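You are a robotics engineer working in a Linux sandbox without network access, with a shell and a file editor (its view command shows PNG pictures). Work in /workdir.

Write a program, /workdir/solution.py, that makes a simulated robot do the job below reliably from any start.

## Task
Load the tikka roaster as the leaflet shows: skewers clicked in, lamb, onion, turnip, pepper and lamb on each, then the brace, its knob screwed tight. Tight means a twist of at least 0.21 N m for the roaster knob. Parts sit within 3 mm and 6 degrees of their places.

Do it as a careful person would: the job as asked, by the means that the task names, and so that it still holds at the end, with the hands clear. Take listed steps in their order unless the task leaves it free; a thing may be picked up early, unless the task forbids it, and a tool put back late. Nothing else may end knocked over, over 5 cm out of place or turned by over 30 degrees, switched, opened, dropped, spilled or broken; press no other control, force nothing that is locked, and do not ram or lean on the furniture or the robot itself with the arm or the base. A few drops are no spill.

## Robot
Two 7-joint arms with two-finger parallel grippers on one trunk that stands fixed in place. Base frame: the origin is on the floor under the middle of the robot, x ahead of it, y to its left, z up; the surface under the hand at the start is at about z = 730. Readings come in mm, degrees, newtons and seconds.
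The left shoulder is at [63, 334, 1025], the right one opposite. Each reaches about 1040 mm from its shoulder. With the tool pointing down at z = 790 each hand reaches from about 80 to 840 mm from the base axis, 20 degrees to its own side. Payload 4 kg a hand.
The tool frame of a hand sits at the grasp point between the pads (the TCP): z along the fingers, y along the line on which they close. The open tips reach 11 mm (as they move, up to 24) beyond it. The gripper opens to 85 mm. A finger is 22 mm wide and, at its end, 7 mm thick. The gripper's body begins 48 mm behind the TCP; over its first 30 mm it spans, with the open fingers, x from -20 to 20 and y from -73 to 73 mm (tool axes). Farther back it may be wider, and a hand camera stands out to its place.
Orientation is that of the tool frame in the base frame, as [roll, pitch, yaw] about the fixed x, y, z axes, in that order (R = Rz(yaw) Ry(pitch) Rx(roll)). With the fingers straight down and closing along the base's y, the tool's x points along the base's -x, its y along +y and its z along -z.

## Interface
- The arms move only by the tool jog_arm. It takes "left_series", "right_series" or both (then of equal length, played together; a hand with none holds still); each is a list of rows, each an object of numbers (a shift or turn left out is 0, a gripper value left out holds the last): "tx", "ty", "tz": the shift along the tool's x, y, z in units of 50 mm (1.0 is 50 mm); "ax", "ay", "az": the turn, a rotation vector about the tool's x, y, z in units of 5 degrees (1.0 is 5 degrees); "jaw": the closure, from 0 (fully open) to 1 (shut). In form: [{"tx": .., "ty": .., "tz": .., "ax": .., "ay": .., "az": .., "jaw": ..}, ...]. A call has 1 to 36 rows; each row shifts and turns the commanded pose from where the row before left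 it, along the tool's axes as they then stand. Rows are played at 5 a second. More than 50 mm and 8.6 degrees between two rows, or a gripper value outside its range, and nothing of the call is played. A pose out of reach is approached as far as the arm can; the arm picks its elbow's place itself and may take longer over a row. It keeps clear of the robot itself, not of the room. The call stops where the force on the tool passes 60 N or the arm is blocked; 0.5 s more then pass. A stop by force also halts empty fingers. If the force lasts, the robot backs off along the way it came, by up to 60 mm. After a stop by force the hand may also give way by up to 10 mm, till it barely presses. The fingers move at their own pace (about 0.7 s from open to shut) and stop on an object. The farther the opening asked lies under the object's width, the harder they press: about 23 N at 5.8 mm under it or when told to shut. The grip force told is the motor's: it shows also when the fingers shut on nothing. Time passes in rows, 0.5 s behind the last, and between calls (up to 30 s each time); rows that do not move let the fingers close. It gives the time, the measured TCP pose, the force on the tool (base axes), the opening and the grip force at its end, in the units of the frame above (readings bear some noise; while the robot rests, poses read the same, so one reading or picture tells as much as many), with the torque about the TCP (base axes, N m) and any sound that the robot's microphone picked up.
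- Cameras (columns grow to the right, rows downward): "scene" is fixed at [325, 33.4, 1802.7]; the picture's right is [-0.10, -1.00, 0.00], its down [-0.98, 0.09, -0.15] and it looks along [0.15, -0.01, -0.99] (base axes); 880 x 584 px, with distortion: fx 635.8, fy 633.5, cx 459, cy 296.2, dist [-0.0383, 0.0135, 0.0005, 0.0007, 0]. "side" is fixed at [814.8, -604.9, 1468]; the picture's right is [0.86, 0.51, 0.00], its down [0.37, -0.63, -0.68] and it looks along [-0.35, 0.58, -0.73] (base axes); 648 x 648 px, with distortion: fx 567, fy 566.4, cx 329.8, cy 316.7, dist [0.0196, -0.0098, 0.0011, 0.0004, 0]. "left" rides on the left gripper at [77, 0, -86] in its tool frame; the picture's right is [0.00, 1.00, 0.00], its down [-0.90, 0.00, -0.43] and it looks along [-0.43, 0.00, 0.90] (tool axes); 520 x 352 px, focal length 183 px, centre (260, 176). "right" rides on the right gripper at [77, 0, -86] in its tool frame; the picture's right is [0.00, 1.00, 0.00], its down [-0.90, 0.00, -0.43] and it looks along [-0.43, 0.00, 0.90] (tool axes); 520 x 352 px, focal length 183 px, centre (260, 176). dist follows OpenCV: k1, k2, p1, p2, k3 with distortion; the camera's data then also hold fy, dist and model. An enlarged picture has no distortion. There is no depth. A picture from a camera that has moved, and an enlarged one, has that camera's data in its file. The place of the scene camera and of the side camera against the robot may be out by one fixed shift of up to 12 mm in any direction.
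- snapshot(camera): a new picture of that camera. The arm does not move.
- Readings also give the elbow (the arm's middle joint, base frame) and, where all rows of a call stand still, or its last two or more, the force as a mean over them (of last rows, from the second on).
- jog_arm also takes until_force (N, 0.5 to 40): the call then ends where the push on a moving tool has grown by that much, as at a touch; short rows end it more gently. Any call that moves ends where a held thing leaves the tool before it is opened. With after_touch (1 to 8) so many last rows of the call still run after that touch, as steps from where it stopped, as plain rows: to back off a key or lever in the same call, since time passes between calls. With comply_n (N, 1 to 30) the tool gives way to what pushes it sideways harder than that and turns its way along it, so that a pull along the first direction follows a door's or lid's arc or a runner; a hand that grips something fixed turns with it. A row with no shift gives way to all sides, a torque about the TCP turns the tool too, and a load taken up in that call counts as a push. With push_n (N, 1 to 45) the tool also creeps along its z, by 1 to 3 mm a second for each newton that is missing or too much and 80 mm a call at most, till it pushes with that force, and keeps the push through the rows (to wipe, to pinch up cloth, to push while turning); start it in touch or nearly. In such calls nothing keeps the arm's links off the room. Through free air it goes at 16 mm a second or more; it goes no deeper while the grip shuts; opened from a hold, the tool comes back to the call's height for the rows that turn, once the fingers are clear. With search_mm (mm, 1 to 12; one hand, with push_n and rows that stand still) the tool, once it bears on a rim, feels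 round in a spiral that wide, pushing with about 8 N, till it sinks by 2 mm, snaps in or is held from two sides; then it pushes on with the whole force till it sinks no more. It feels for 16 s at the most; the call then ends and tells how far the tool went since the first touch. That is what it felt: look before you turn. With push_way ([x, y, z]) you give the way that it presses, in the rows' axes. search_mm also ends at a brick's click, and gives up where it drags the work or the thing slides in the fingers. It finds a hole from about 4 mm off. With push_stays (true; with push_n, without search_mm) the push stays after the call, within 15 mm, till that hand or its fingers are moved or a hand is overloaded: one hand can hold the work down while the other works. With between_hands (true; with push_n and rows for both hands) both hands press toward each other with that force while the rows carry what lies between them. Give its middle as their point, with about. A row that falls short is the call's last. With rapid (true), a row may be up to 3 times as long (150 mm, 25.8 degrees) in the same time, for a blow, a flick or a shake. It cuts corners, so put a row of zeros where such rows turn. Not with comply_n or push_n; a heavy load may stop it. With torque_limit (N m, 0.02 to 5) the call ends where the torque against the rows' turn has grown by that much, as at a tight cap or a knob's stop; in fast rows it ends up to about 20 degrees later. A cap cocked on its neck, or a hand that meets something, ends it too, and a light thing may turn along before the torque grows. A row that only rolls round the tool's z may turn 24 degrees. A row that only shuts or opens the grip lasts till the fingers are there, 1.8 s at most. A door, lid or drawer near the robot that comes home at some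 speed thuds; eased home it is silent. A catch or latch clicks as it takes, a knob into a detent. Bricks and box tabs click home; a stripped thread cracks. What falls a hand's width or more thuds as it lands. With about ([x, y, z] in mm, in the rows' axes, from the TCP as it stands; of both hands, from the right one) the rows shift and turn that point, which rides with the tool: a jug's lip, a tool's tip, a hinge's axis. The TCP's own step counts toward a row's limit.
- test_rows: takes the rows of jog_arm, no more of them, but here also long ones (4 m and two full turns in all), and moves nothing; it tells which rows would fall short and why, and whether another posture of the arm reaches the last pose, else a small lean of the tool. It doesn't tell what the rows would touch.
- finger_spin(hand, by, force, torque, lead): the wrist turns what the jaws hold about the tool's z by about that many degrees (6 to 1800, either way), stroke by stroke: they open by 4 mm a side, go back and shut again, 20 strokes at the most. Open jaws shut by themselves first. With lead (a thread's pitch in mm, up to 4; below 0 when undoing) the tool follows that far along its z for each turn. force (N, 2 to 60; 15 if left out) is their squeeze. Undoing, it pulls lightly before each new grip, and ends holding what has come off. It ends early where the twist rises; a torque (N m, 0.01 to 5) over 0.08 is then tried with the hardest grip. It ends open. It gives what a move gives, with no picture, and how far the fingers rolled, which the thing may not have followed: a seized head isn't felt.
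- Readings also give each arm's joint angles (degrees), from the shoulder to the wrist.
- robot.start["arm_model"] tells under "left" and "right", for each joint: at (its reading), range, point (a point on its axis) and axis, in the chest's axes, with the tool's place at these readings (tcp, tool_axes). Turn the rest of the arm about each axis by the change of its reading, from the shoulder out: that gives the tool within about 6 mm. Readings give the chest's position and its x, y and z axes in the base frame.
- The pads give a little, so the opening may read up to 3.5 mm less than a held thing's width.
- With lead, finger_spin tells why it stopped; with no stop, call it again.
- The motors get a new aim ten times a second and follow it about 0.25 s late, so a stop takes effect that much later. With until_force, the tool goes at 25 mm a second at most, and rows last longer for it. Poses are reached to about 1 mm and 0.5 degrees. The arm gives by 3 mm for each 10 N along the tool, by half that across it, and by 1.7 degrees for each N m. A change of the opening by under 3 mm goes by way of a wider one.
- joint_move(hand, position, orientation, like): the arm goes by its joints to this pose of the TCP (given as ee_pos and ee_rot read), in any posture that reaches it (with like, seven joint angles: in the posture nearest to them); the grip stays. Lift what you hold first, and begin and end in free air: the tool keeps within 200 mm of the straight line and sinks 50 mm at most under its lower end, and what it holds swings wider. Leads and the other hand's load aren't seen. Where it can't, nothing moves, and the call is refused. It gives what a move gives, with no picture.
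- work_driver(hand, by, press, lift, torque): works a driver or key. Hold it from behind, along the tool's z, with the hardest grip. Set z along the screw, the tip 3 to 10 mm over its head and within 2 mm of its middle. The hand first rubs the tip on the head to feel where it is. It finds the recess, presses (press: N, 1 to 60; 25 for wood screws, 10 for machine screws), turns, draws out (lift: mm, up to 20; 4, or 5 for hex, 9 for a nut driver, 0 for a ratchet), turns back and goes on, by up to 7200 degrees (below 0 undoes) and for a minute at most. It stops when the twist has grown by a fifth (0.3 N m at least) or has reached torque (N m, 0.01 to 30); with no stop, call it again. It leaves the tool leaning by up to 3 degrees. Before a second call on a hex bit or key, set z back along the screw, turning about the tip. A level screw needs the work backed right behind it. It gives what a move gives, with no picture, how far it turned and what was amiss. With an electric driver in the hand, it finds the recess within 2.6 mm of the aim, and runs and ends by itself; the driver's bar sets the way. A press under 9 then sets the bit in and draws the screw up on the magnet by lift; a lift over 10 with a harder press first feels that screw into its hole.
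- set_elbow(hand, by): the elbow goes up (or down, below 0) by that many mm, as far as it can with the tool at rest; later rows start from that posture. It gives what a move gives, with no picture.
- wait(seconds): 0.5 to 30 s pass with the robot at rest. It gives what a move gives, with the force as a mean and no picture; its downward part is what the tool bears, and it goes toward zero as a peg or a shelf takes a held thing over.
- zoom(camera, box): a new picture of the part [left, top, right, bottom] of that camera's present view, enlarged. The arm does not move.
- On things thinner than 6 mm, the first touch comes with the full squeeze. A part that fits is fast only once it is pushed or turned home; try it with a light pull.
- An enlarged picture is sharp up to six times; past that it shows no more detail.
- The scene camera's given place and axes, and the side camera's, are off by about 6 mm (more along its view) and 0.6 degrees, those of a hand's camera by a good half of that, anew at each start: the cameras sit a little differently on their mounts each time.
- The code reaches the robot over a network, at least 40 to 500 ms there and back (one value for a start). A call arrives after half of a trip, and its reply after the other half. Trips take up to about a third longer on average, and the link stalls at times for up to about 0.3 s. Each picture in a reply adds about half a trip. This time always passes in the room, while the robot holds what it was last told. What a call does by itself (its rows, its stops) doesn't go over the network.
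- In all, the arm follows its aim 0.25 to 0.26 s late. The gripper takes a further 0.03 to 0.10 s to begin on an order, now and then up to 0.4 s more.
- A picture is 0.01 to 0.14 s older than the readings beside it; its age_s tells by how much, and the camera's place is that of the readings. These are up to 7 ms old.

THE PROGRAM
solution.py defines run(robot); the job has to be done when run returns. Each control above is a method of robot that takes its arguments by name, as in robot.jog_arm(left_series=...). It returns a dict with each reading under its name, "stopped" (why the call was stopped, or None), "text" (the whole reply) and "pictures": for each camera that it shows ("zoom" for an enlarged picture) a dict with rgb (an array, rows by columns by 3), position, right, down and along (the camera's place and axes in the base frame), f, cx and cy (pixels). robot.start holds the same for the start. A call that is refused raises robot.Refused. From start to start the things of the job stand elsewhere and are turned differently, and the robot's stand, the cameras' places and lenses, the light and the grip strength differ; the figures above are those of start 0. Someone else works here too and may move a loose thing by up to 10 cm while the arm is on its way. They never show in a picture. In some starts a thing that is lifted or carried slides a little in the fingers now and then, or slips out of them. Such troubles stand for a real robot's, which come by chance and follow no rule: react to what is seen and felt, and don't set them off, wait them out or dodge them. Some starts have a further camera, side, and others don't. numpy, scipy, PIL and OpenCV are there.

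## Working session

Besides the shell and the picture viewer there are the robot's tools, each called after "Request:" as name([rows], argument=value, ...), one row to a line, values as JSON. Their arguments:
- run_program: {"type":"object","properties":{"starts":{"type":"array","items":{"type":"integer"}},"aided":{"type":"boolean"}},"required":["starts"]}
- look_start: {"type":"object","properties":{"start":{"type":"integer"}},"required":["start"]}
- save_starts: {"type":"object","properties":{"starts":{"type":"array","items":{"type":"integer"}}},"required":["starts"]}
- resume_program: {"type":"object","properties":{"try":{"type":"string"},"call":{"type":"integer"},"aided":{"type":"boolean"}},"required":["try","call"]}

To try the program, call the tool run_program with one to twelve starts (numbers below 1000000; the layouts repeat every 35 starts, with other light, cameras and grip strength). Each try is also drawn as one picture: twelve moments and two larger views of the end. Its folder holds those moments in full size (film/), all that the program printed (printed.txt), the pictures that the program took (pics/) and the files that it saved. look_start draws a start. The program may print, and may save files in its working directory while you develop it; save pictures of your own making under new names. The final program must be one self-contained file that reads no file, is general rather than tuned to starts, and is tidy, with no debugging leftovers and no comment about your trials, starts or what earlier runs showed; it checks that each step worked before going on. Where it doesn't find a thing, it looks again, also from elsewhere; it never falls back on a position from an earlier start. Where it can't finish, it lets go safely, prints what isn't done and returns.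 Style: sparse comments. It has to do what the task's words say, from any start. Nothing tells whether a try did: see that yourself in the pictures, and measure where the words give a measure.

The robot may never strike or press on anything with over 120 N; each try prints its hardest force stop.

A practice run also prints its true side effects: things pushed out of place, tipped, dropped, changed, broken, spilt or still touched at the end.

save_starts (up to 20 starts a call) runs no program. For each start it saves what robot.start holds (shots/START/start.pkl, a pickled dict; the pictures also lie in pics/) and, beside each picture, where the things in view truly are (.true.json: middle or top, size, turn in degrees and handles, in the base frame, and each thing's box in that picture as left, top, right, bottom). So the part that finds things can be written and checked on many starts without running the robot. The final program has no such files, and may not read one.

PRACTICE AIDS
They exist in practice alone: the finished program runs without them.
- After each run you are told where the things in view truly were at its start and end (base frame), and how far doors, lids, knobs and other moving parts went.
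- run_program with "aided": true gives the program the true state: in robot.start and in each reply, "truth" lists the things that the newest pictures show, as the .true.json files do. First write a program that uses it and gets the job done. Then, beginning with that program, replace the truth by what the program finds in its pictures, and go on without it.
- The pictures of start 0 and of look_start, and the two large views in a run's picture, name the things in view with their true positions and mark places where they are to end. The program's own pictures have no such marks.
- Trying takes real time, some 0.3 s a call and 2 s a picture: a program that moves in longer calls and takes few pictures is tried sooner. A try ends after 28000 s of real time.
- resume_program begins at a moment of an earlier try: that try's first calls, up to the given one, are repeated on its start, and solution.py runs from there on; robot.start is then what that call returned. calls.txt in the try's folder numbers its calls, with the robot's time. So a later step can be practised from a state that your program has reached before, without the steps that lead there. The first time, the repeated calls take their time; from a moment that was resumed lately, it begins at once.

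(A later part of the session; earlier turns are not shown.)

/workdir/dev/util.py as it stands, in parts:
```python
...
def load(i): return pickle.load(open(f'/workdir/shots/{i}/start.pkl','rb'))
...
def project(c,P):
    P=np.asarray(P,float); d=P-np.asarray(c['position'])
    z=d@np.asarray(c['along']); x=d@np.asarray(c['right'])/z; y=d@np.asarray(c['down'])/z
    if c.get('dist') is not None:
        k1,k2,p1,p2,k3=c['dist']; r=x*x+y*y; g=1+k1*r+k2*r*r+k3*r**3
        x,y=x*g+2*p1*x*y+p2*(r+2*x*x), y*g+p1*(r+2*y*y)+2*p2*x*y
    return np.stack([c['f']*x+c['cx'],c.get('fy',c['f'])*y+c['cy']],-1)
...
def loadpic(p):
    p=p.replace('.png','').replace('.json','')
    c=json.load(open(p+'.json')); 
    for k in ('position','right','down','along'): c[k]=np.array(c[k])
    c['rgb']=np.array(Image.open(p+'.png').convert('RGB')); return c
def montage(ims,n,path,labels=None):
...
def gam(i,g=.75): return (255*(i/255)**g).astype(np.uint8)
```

```bash
cd /workdir; cat dev/t3.py; cat dev/t4.py; cat dev/t5.py; cat dev/last.sh; ls runs/014_start36 runs/014_start36/film; ls shots | tr '\n' ' '; python -c "
import json
for t in json.load(open('shots/3/pics/000_scene.true.json'))['things']: print(t)
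"
```

```text
from off import *
def f(o): return '%s %.2f'%((np.r_[o[0][:2,3],np.degrees(np.arctan2(o[0][1,0],o[0][0,0]))] if o[0].ndim==2 else o[0][:2]).round().astype(int),o[1])
for d in RUNS:
    S,cams,tr=shots(d); W=[s for s in S if s.tag=='survey']; T=[s for s in S if s.tag=='tile']; t0=time.time()
    print(d[-3:],'wall',f(find_wall(W[:2])),'leaf',f(find_leaflet(W)),'dish',f(find_dish(W)),'knob',f(find_knob(T)),'stand',f(find_stand(T)),'brace',f(find_brace(T)),'%.1f'%(time.time()-t0))
    o=[]
    for k in SIZES:
        D=[p for s in T for p in find_pieces(s,k,grid(COUNTER+14*UP,COUNTER_REACH,2))]; P=np.array([t['centre'] for t in tr[0] if k in t['name']])
        E=norm(np.array(D)[:,None,:2]-P[:,:2],axis=2)
        o+=[('MISS',k,p) for p in P[E.min(0)>15]]+[(k,p[:2].round()) for p in np.array(D)[E.min(1)>15]]
    if o: print('    ',*o)
from off import *
import collections
D=[]
for d in RUNS:
    S,cams,tr=shots(d); W=[s for s in S if s.tag.startswith('piece ')]
    for i in range(0,len(W),3):
        t=W[i].thing; k=t['name'].split()[1]; c=np.array(t['centre']); near=c+[2,-2,0]; near[2]=745
        sg=[piece_signs(s,k,near) for s in W[i:i+3]]
        for s in W[i:i+3]: s.log=s.rgb=None
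        D.append((d[-3:],t,k,near,W[i:i+3],sg))
pickle.dump(D,open('/tmp/pieces.pkl','wb'))
from off import *
D=pickle.load(open('/tmp/pieces.pkl','rb')); st={k:[] for k in SIZES}; ims=[]
use=eval(sys.argv[1])
for d,t,k,near,W,sg in D:
    T,e=fit_piece([W[i] for i in use],k,near,[sg[i] for i in use])
    if T is None: print(d,k,'none'); continue
    lean=np.degrees(np.arccos(T[2,2])); dy=(np.degrees(np.arctan2(T[1,0],T[0,0]))-t['yaw']+45)%90-45; dp=T[:3,3]-t['centre']; dl=lean-min(t['tilt'],180-t['tilt'])
    if t['tilt']<3: st[k].append(np.r_[dp,dl,dy,e])
    bad=abs(dl)>10 or norm(dp[:2])>2.2 or abs(dp[2])>4 or e>1.3
    if bad: print(d,k,t['tilt'],'lean %.0f'%lean,dp.round(1),'e %.2f'%e,np.array([s.dbg[3] for s in W]),'BAD'*int(bad))
    if bad:
        for s in W:
            v,ins,pk,_=s.dbg; im=gam(np.nan_to_num(np.exp(v)*150).clip(0,255)).copy(); cv2.drawContours(im,cv2.findContours(ins,0,2)[0],-1,(0,255,255)); cv2.circle(im,(int(pk[1]),int(pk[0])),2,(255,255,0)); ims.append(im)
for k,v in st.items(): print(k,len(v),np.mean(v,0),np.std(v,0))
if ims: montage(ims[:45],9,'../v/a.jpg')
#!/bin/bash
cd /workdir; d=$(ls -d runs/* | tail -1); echo $d; grep . $d/printed.txt | cut -c1-700; cd dev; python3 - <<F
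from util import *
import glob
f=sorted(glob.glob('../$d/pics/*zoom*.png')); print([x[-12:-9] for x in f])
ims=[np.array(Image.open(x).convert('RGB')) for x in f][-${1:-9}:]
ims=[cv2.resize(i,None,fx=352/i.shape[0],fy=352/i.shape[0],interpolation=cv2.INTER_AREA) for i in ims]
if ims: montage([(255*(i/255)**.75).astype(np.uint8) for i in ims],3,'../v/a.jpg')
F
runs/014_start36:
calls.txt
data.pkl
film
film.png
mount.pkl
pics
printed.txt
solution.py

runs/014_start36/film:
00_0s.png
01_19s.png
02_40s.png
03_53s.png
04_79s.png
05_92s.png
06_111s.png
07_132s.png
08_152s.png
09_191s.png
10_234s.png
11_266s.png
0 1 10 11 12 13 14 15 16 17 18 19 2 20 21 22 23 24 25 26 27 28 29 3 30 31 32 33 34 4 5 6 7 8 9 {'name': 'roaster base', 'centre': [557.0, 74.0, 815.0], 'size': [192.0, 192.0, 170.0], 'yaw': -93.0, 'tilt': 0, 'foot_top_z': [730.0, 900.0], 'box': [408, 242, 504, 336]}
{'name': 'pierced lamb piece', 'centre': [580.0, 357.0, 752.0], 'size': [34.0, 33.0, 26.0], 'yaw': -140.0, 'tilt': 0, 'foot_top_z': [739.0, 765.0], 'box': [326, 210, 345, 229]}
{'name': 'pierced lamb piece', 'centre': [675.0, 434.0, 743.0], 'size': [34.0, 33.0, 26.0], 'yaw': 80.0, 'tilt': 0, 'foot_top_z': [730.0, 756.0], 'box': [316, 158, 335, 178]}
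{'name': 'pierced lamb piece', 'centre': [340.0, 348.0, 743.0], 'size': [34.0, 33.0, 26.0], 'yaw': 127.0, 'tilt': 0, 'foot_top_z': [730.0, 756.0], 'box': [273, 322, 290, 337]}
{'name': 'pierced onion piece', 'centre': [654.0, -103.0, 747.0], 'size': [34.0, 34.0, 16.0], 'yaw': -26.0, 'tilt': 0, 'foot_top_z': [739.0, 755.0], 'box': [545, 272, 568, 295]}
{'name': 'pierced onion piece', 'centre': [643.0, -172.0, 747.0], 'size': [34.0, 34.0, 16.0], 'yaw': 153.0, 'tilt': 0, 'foot_top_z': [739.0, 755.0], 'box': [574, 292, 597, 314]}
{'name': 'pierced onion piece', 'centre': [536.0, -267.0, 744.0], 'size': [34.0, 34.0, 16.0], 'yaw': 177.0, 'tilt': 28, 'foot_top_z': [728.0, 759.0], 'box': [602, 362, 612, 366]}
{'name': 'pierced turnip piece', 'centre': [364.0, -202.0, 740.0], 'size': [30.0, 31.0, 21.0], 'yaw': -57.0, 'tilt': 0, 'foot_top_z': [730.0, 751.0], 'box': [534, 431, 552, 448]}
{'name': 'pierced turnip piece', 'centre': [343.0, -87.0, 740.0], 'size': [30.0, 31.0, 21.0], 'yaw': 81.0, 'tilt': 0, 'foot_top_z': [730.0, 751.0], 'box': [474, 413, 494, 433]}
{'name': 'pierced turnip piece', 'centre': [700.0, 129.0, 740.0], 'size': [30.0, 31.0, 21.0], 'yaw': -78.0, 'tilt': 0, 'foot_top_z': [730.0, 751.0], 'box': [453, 208, 469, 226]}
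{'name': 'pierced pepper piece', 'centre': [349.0, 80.0, 737.0], 'size': [35.0, 36.0, 15.0], 'yaw': 176.0, 'tilt': 0, 'foot_top_z': [730.0, 745.0], 'box': [396, 372, 418, 393]}
{'name': 'pierced pepper piece', 'centre': [505.0, -154.0, 746.0], 'size': [35.0, 36.0, 15.0], 'yaw': -88.0, 'tilt': 0, 'foot_top_z': [739.0, 754.0], 'box': [539, 351, 560, 372]}
{'name': 'pierced pepper piece', 'centre': [413.0, -14.0, 737.0], 'size': [35.0, 36.0, 15.0], 'yaw': -10.0, 'tilt': 0, 'foot_top_z': [730.0, 745.0], 'box': [454, 363, 476, 385]}
{'name': 'pierced lamb piece', 'centre': [407.0, 243.0, 743.0], 'size': [34.0, 33.0, 26.0], 'yaw': 64.0, 'tilt': 0, 'foot_top_z': [730.0, 756.0], 'box': [336, 310, 356, 329]}
{'name': 'pierced lamb piece', 'centre': [646.0, 310.0, 743.0], 'size': [34.0, 33.0, 26.0], 'yaw': -169.0, 'tilt': 0, 'foot_top_z': [730.0, 756.0], 'box': [363, 194, 380, 214]}
{'name': 'pierced lamb piece', 'centre': [402.0, 182.0, 743.0], 'size': [34.0, 33.0, 26.0], 'yaw': 170.0, 'tilt': 0, 'foot_top_z': [730.0, 756.0], 'box': [362, 325, 382, 346]}
```

View /workdir/start0/pics/000_side.png

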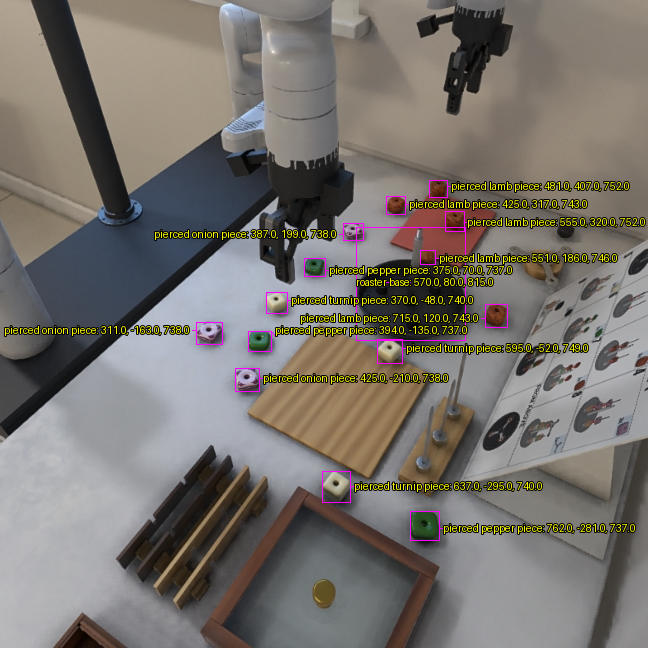

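View /workdir/start0/pics/000_scene.png

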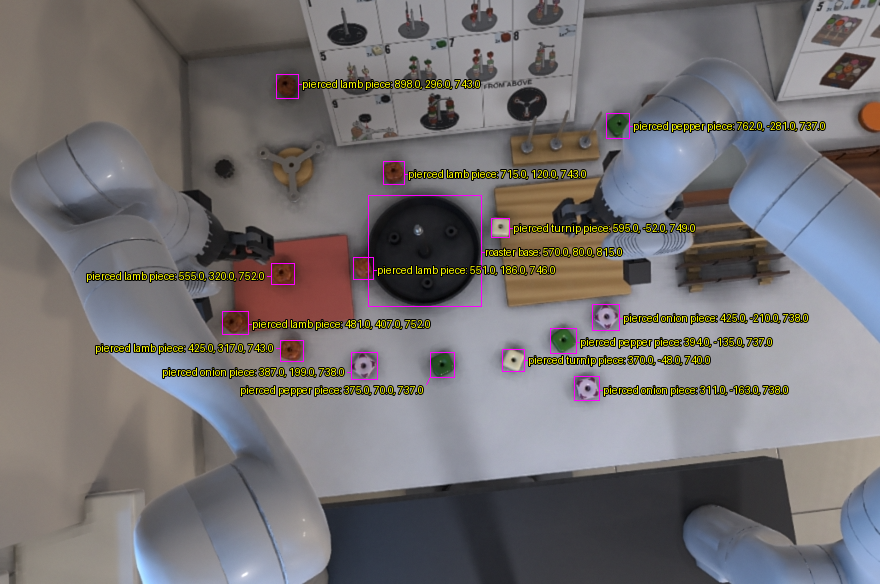

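```bash
cd /workdir; for r in 007 010 012; do echo == $r; sed -n '/^def run/,$p' runs/${r}_start3/solution.py | cut -c1-220; done; tail -30 runs/012_start3/calls.txt | cut -c1-200
```

```text
== 007
def run(robot):
    b=Bot(robot); h='right'
    R=down(30,22); S=np.array([582.5,23.8,749.2])
    b.to(h,S+Z*(108+33),R,step=10)
    b.to(h,S+Z*(108+27),R,step=10); b.zoom('side',S+Z*20,30)
    b.to(h,S+Z*(108+20),R,step=3,until_force=4)
    b.to(h,S+Z*(108+5),R,step=1,until_force=5)
    b.zoom('side',S+Z*20,30)
    b.to(h,S+Z*(108+0),R,step=1,until_force=25)
    b.zoom('side',S+Z*20,30); b.zoom(h,S+Z*80,80)
    p,R=b.pose(h)
    b.to(h,p+Z*14,R,step=1,until_force=40)
    b.zoom('side',S+Z*20,30); b.zoom(h,S+Z*80,80)
    print('\n'*3000)
== 010
def run(robot):
    b=Bot(robot); h='left'; q=dict(quiet=True)
    J=lambda w:(85.2-w)/85.2
    b.go('right',[450,-200,1000],down(100),**q)
    b.go('right',[450,-30,900],down(45,35),**q)
    b.go(h,[500,300,1000],down(270),**q); 
    a=np.radians(174.4); H=np.array([755.,311.9,752.4]); P=H+30*np.array([np.cos(a),np.sin(a),0]); R=down(-5.6)
    b.go(h,P+Z*100,R,jaw=J(26),**q); b.to(h,P+Z*40,R,step=15,**q); b.to(h,P+Z*28,R,step=5,**q); b.zoom(h,H,70)
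    b.to(h,P+Z*12,R,step=2,until_force=4); b.jaw(h,1); p,Q=b.pose(h); off=Q.T@(H-p); print(off); b.zoom(h,H,70)
    b.to(h,p+Z*20,R,step=5);b.to(h,p+Z*120,R); b.call('wait',seconds=2); print(b.st['left_mean force']); b.zoom(h,H+Z*120,70)
    B=np.array([557,73.65,0]); R=down(-3); T=lambda z:B+Z*z-R@off
    b.to(h,[650,200,960],R,**q); b.to(h,T(940),R,**q); b.to(h,T(922),R,step=6); b.to(h,T(912),R,step=3); print(T(912)); b.zoom(h,B+Z*910,70); b.zoom('right',B+Z*900,50)
    b.to(h,T(906),R,step=2);b.to(h,T(880),R,step=1.5,until_force=4);  b.zoom('right',B+Z*900,50)
    b.jaw(h,J(26)); b.to(h,T(950),R)
    K=np.array([695.7,41.7,756]); R=down(0)
    b.to(h,[600,50,950],R,jaw=J(55),**q); b.to(h,K+Z*80,R,**q); b.to(h,K+Z*15,R,step=15,**q); b.zoom(h,K-Z*10,40);b.to(h,K,R,step=5); b.jaw(h,1); p,Q=b.pose(h); off=np.array([0,0,p[2]-730]); b.zoom(h,K-Z*10,40)
    b.to(h,K+Z*100,R,**q); b.to(h,[620,60,960],R,**q);b.to(h,T(930),R,**q); b.to(h,T(912),R,step=6); b.to(h,T(904),R,step=3); b.zoom('right',B+Z*900,40)
    b.to(h,T(890),R,step=1,until_force=4)
    print('\n'*3000)
== 012
def run(robot):
    b=Bot(robot); h='right'; q=dict(quiet=True)
    b.go('left',[330,330,1050],down(250),**q)
    c=robot.start['pictures']['scene']; x,y=c['position'][:2]
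    for R,w in ((np.array([[0,1,0],[0,0,1],[1,0,0]]).T,0),(np.array([[0,0,1],[0,-1,0],[1,0,0]]).T,0),(np.array([[0,0,1],[0,-1,0],[1,0,0]]).T,.45),(np.array([[0,0,1],[0,-1,0],[1,0,0]]).T,.8)):
        R=rv([0,0,50])@R
        if w==0: b.call('joint_move',hand=h,position=[x+80,y+80,1100],orientation=Rot.from_matrix(R).as_euler('xyz',degrees=True).tolist()); b.show(h)
        b.jaw(h,w); b.call('wait',seconds=.5); p,Q=b.pose(h); b.zoom('scene',p-Q[:,2]*120,130)
    b.call('joint_move',hand=h,position=[330,-330,1000],orientation=[180,0,90]); b.show(h)
    b.call('snapshot',camera='scene')
    b.call('joint_move',hand=h,position=[680,-100,960],orientation=Rot.from_matrix(down(0,60)).as_euler('xyz',degrees=True).tolist()); b.show(h); b.call('wait',seconds=.5)
    b.call('snapshot',camera=h); b.zoom(h,[805,-135,775],35); b.zoom(h,[810,0,780],35)
    print('\n'*3000)
1 2.8 s jog_arm
2 11.7 s joint_move
3 12.6 s jog_arm
4 13.7 s wait
5 13.8 s snapshot
6 14.0 s zoom
7 20.5 s joint_move
8 21.3 s jog_arm
9 22.4 s wait
10 22.6 s snapshot
11 22.7 s zoom
12 24.0 s jog_arm
13 25.1 s wait
14 25.2 s snapshot
15 25.4 s zoom
16 26.7 s jog_arm
17 27.8 s wait
18 27.9 s snapshot
19 28.1 s zoom
20 34.9 s joint_move
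21 35.0 s snapshot
22 41.5 s joint_move
23 42.6 s wait
24 42.7 s snapshot
25 42.9 s zoom
26 43.0 s zoom
```

```bash
cd /workdir; cat dev/truthtab.py; python - <<'E'
import json,glob,numpy as np
for i in range(35):
    T={}
    for f in glob.glob(f'shots/{i}/pics/*.true.json'):
        for t in json.load(open(f))['things']: T[(t['name'],tuple(t['centre']))]=t
    b=[t for t in T.values() if 'base' in t['name']][0]
    odd=[(t['name'].split()[1][:3],[int(x) for x in t['centre']],t['tilt']) for t in T.values() if t['tilt']>3]
    near=[(t['name'].split()[1][:3],int(np.hypot(t['centre'][0]-b['centre'][0],t['centre'][1]-b['centre'][1]))) for t in T.values() if t is not b and np.hypot(t['centre'][0]-b['centre'][0],t['centre'][1]-b['centre'][1])<135]
    far=[(t['name'].split()[1][:3],[int(x) for x in t['centre'][:2]]) for t in T.values() if t['centre'][0]>750 or t['centre'][1]>450]
    print(i,len(T),[int(x) for x in b['centre'][:2]],'ODD',*odd,'NEAR',*near,'FAR',*far)
E
```

```text
import json,glob,collections
import numpy as np
names=collections.Counter()
for i in range(35):
    T=json.load(open(f'shots/{i}/pics/000_scene.true.json'))['things']
    for t in T: names[t['name']]+=1
    b=[t for t in T if t['name']=='roaster base'][0]
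    P=[t for t in T if 'piece' in t['name']]
    c=np.array([t['centre'] for t in P])
    D=np.linalg.norm(c[:,None,:2]-c[None,:,:2],axis=2)+np.eye(len(c))*1e3
    print(i,len(T),b['centre'],b['yaw'],'x',c[:,0].min(),c[:,0].max(),'y',c[:,1].min(),c[:,1].max(),'mind %.0f'%D.min(), 'base %.0f'%np.linalg.norm(c[:,:2]-b['centre'][:2],axis=1).min(),[(t['name'].split()[1],t['tilt'],t['centre'][2]) for t in P if t['tilt']>0])
print(names)
0 16 [570, 80] ODD ('lam', [551, 186, 746], 90) NEAR ('lam', 107) ('tur', 134) FAR ('pep', [762, -281]) ('lam', [898, 296])
1 16 [561, 71] ODD ('lam', [658, 430, 747], 88) NEAR FAR ('oni', [852, -256])
2 16 [570, 130] ODD ('tur', [675, -116, 747], 30) NEAR FAR ('lam', [709, 482])
3 16 [557, 74] ODD ('oni', [536, -267, 744], 28) NEAR FAR
4 16 [566, 84] ODD ('tur', [486, -307, 745], 23) NEAR FAR ('lam', [851, 302]) ('oni', [815, -291])
5 16 [570, 80] ODD ('lam', [458, 420, 747], 24) ('tur', [691, -143, 745], 90) NEAR ('tur', 128) FAR ('pep', [759, -282])
6 16 [563, 77] ODD ('tur', [639, 269, 745], 90) NEAR FAR ('oni', [807, -265])
7 16 [570, 80] ODD NEAR FAR ('pep', [769, -285])
8 16 [570, 88] ODD NEAR FAR ('oni', [845, -267])
9 16 [565, 86] ODD ('tur', [687, -270, 745], 90) ('lam', [474, 205, 747], 92) NEAR FAR ('oni', [867, -275])
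10 16 [579, 131] ODD NEAR ('tur', 134) FAR ('lam', [895, 315]) ('oni', [859, -217]) ('lam', [677, 485])
11 16 [617, 89] ODD NEAR FAR ('lam', [478, 456])
12 16 [585, 92] ODD ('lam', [438, 250, 747], 92) NEAR FAR ('lam', [698, 452]) ('oni', [782, -257])
13 16 [570, 80] ODD NEAR FAR ('lam', [817, 340])
14 16 [587, 87] ODD ('lam', [608, 425, 747], 21) ('tur', [636, -271, 745], 27) NEAR FAR
15 16 [570, 80] ODD ('tur', [437, -79, 745], 90) NEAR FAR ('tur', [776, -266])
16 16 [587, 73] ODD NEAR FAR
17 16 [573, 73] ODD NEAR FAR ('lam', [512, 460]) ('tur', [826, -294])
18 16 [584, 81] ODD NEAR FAR
19 16 [553, 72] ODD ('tur', [613, -269, 746], 27) NEAR FAR ('tur', [848, -264]) ('lam', [771, 432])
20 16 [590, 83] ODD ('oni', [449, -123, 745], 36) NEAR FAR ('lam', [577, 455]) ('oni', [830, -254])
21 16 [561, 73] ODD NEAR FAR ('lam', [814, 359])
22 16 [570, 80] ODD ('oni', [463, -46, 745], 28) ('lam', [621, 196, 748], 59) ('lam', [645, 325, 747], 88) NEAR ('lam', 126) FAR ('lam', [812, 249])
23 16 [570, 75] ODD ('lam', [640, 383, 747], 24) NEAR FAR ('lam', [872, 295]) ('oni', [769, -260])
24 16 [571, 72] ODD NEAR FAR
25 16 [569, 79] ODD ('tur', [494, -308, 740], 180) NEAR FAR ('oni', [776, -271]) ('lam', [881, 290])
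26 16 [545, 83] ODD NEAR FAR ('tur', [880, -254])
27 16 [570, 80] ODD ('lam', [644, 225, 747], 92) NEAR FAR ('tur', [862, -241])
28 16 [569, 87] ODD ('oni', [406, -253, 744], 25) NEAR FAR
29 16 [566, 75] ODD ('tur', [412, -74, 740], 180) NEAR FAR ('lam', [848, 331]) ('pep', [755, -270])
30 16 [570, 80] ODD ('tur', [679, -56, 746], 26) NEAR FAR ('lam', [551, 457])
31 16 [571, 198] ODD NEAR FAR ('lam', [794, 400]) ('lam', [799, 482]) ('lam', [664, 522])
32 16 [414, 81] ODD NEAR FAR
33 16 [570, 80] ODD NEAR FAR ('lam', [519, 459]) ('pep', [846, -254])
34 16 [570, 130] ODD ('lam', [657, 258, 746], 88) NEAR FAR ('lam', [557, 501]) ('tur', [818, -220]) ('lam', [655, 504])
```

```bash
cd /workdir; for r in 006 007 010 011; do echo $r $(ls runs/${r}_start3/pics/*.png | sed 's/.*\///; s/.png//' | tr '\n' ' '); done; cd dev; python - <<'E'
from util import *
import glob
f=sorted(glob.glob('../runs/010_start3/pics/*zoom*.png'))[:9]
ims=[np.array(Image.open(x).convert('RGB')) for x in f]
ims=[gam(cv2.resize(i,None,fx=260/i.shape[0],fy=260/i.shape[0],interpolation=cv2.INTER_AREA)) for i in ims]
montage(ims,3,'../v/a.jpg',[x[-12:-9] for x in f])
f=sorted(glob.glob('../runs/006_start3/pics/*zoom*.png'))[-9:]
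ims=[np.array(Image.open(x).convert('RGB')) for x in f]
ims=[gam(cv2.resize(i,None,fx=260/i.shape[0],fy=260/i.shape[0],interpolation=cv2.INTER_AREA)) for i in ims]
montage(ims,3,'../v/b.jpg',[x[-12:-9] for x in f])
E
```

```text
006 000_left 000_right 000_scene 000_side 010_zoom 013_zoom 015_side 016_zoom 023_zoom 024_zoom 025_side 026_zoom 027_zoom
007 027_side 028_zoom 032_side 033_zoom 035_side 036_zoom 037_zoom 040_side 041_zoom 042_zoom
010 000_left 000_right 000_scene 000_side 009_zoom 013_zoom 018_zoom 024_zoom 025_zoom 029_zoom 036_zoom 040_zoom 047_zoom
011 056_zoom 057_zoom 061_zoom 064_zoom 065_zoom 068_zoom 069_zoom 072_zoom 073_zoom
```

View /workdir/v/a.jpg

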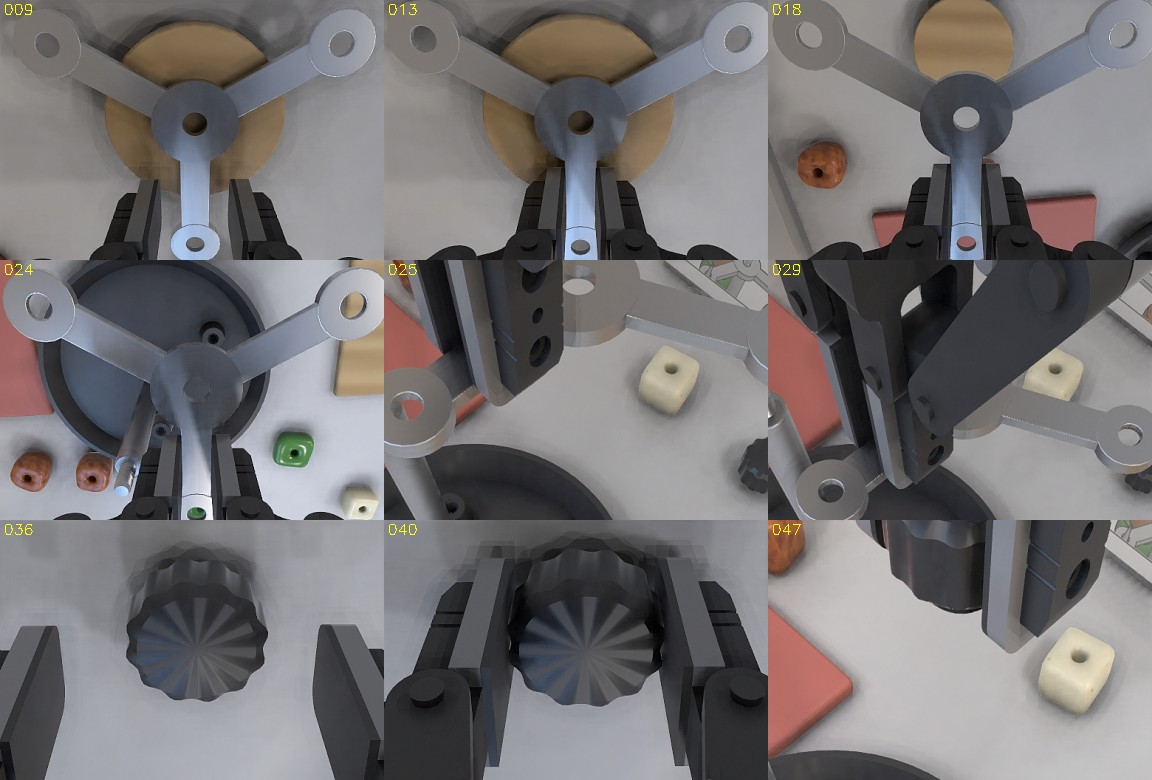

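View /workdir/v/b.jpg

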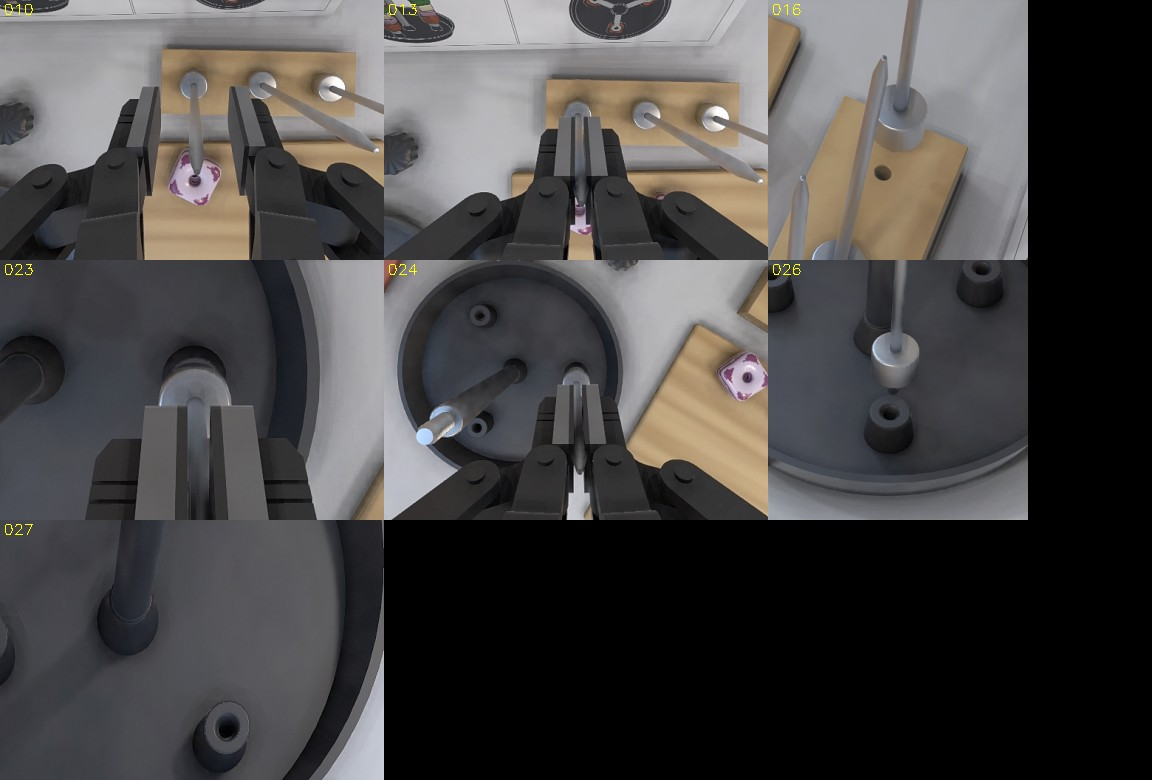

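```bash
cd /workdir/dev; python - <<'E'
from util import *
import os
ims=[];lab=[]
for i in range(35):
    p=f'../shots/{i}/pics/000_side'
    if os.path.exists(p+'.png'):
        c=loadpic(p); u=project(c,[560,-330,730]); 
        x,y=np.clip(u.astype(int)-[260,170],0,None); im=c['rgb'][y:y+340,x:x+520]
        ims.append(gam(cv2.resize(im,(300,196),interpolation=cv2.INTER_AREA))); lab.append(i)
print(lab); montage(ims[:16],4,'../v/a.jpg',lab)
E
```

```text
[0, 1, 2, 3, 4, 5, 6, 7, 8, 9, 10, 11, 12, 13, 14, 15, 16, 17, 18, 19, 20, 21, 22, 23, 24, 25, 26, 27, 28, 29, 30, 31, 32, 33, 34]
```

View /workdir/v/a.jpg

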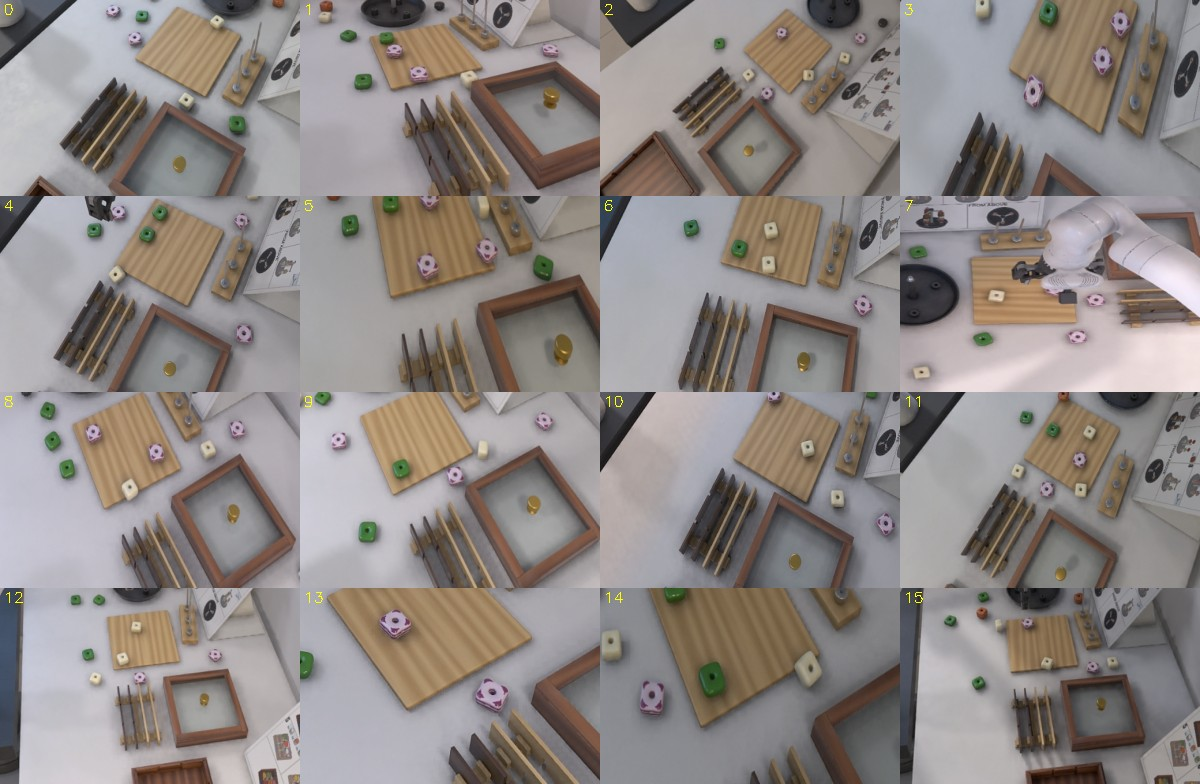

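```bash
cd /workdir; df -h . | tail -1; python - <<'E'
import pickle,collections
c=collections.Counter()
for r in ('006','007','008','009','010','011'):
    try: L=pickle.load(open(f'runs/{r}_start3/log.pkl','rb'))
    except Exception as e: print(r,e); continue
    for n,k,x,_ in L:
        if x.get('stopped') or 'heard' in x['text'] or n=='finger_spin':
            key=(n,str(x.get('stopped'))[:60])
            if c[key]<2: print(r,n,{a:b for a,b in k.items() if 'series' not in a},'|',x.get('stopped'),'|',[l[:230] for l in x['text'].split('\n') if not l.startswith(('left_','right_','t:','chest'))][:3])
            c[key]+=1
print(x['left_ee_pos'],x['left_ee_rot'])
E
cat runs/014_start76/printed.txt | grep JM | awk '{print $6,$8,$10}' | sort -n | tail -3; cat runs/01[34]*/printed.txt | grep -c JM;  cat runs/01[34]*/printed.txt | grep JM | awk '$6>20' | wc -l
```

```text
/dev/vda        252G  2.5G   79G   3% /
007 jog_arm {'until_force': 4} | stopped in row 4 (right hand): the force on the tool changed by as much as was asked; the commanded pose now lies on the row's line, as far along as the tool got | ["right joints allow a turn about the tool's z of: [210.0, -230.0]", "stopped in row 4 (right hand): the force on the tool changed by as much as was asked; the commanded pose now lies on the row's line, as far along as the tool got"]
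007 jog_arm {'until_force': 5} | stopped in row 15 (right hand): the force on the tool changed by as much as was asked; the commanded pose now lies on the row's line, as far along as the tool got | ["right joints allow a turn about the tool's z of: [220.0, -230.0]", 'heard: snap', "stopped in row 15 (right hand): the force on the tool changed by as much as was asked; the commanded pose now lies on the row's line, as far along as the tool got"]
008 jog_arm {} | None | ["right joints allow a turn about the tool's z of: [210.0, -220.0]", 'heard: thud']
009 jog_arm {} | None | ["right joints allow a turn about the tool's z of: [210.0, -230.0]", 'heard: thud']
010 jog_arm {'until_force': 4} | stopped in row 7 (left hand): the force on the tool changed by as much as was asked; the commanded pose now lies on the row's line, as far along as the tool got | ["left joints allow a turn about the tool's z of: [190.0, -200.0]", "stopped in row 7 (left hand): the force on the tool changed by as much as was asked; the commanded pose now lies on the row's line, as far along as the tool got"]
011 jog_arm {'until_force': 4} | stopped in row 12 (left hand): the force on the tool changed by as much as was asked; the commanded pose now lies on the row's line, as far along as the tool got | ["left joints allow a turn about the tool's z of: [250.0, -200.0]", "stopped in row 12 (left hand): the force on the tool changed by as much as was asked; the commanded pose now lies on the row's line, as far along as the tool got"]
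011 finger_spin {'hand': 'left', 'by': 1800, 'force': 15, 'torque': 0.3, 'lead': 1.25} | None | ['fingers rolled: 950.0', 'strokes: 6']
011 finger_spin {'hand': 'left', 'by': 1800, 'force': 15, 'torque': 0.3, 'lead': 1.25} | None | ['fingers rolled: 720.0', 'strokes: 5']
011 finger_spin {'hand': 'left', 'by': 1800, 'force': 15, 'torque': 0.3, 'lead': 1.25} | the twist at the wrist rose to the torque asked for | ['fingers rolled: 476.0', 'strokes: 5', 'stopped: the twist at the wrist rose to the torque asked for']
16 39 5.70
21 65 9.20
32 40 9.20
429
51Traceback (most recent call last):
  File "<stdin>", line 11, in <module>
KeyError: 'left_ee_pos'
```

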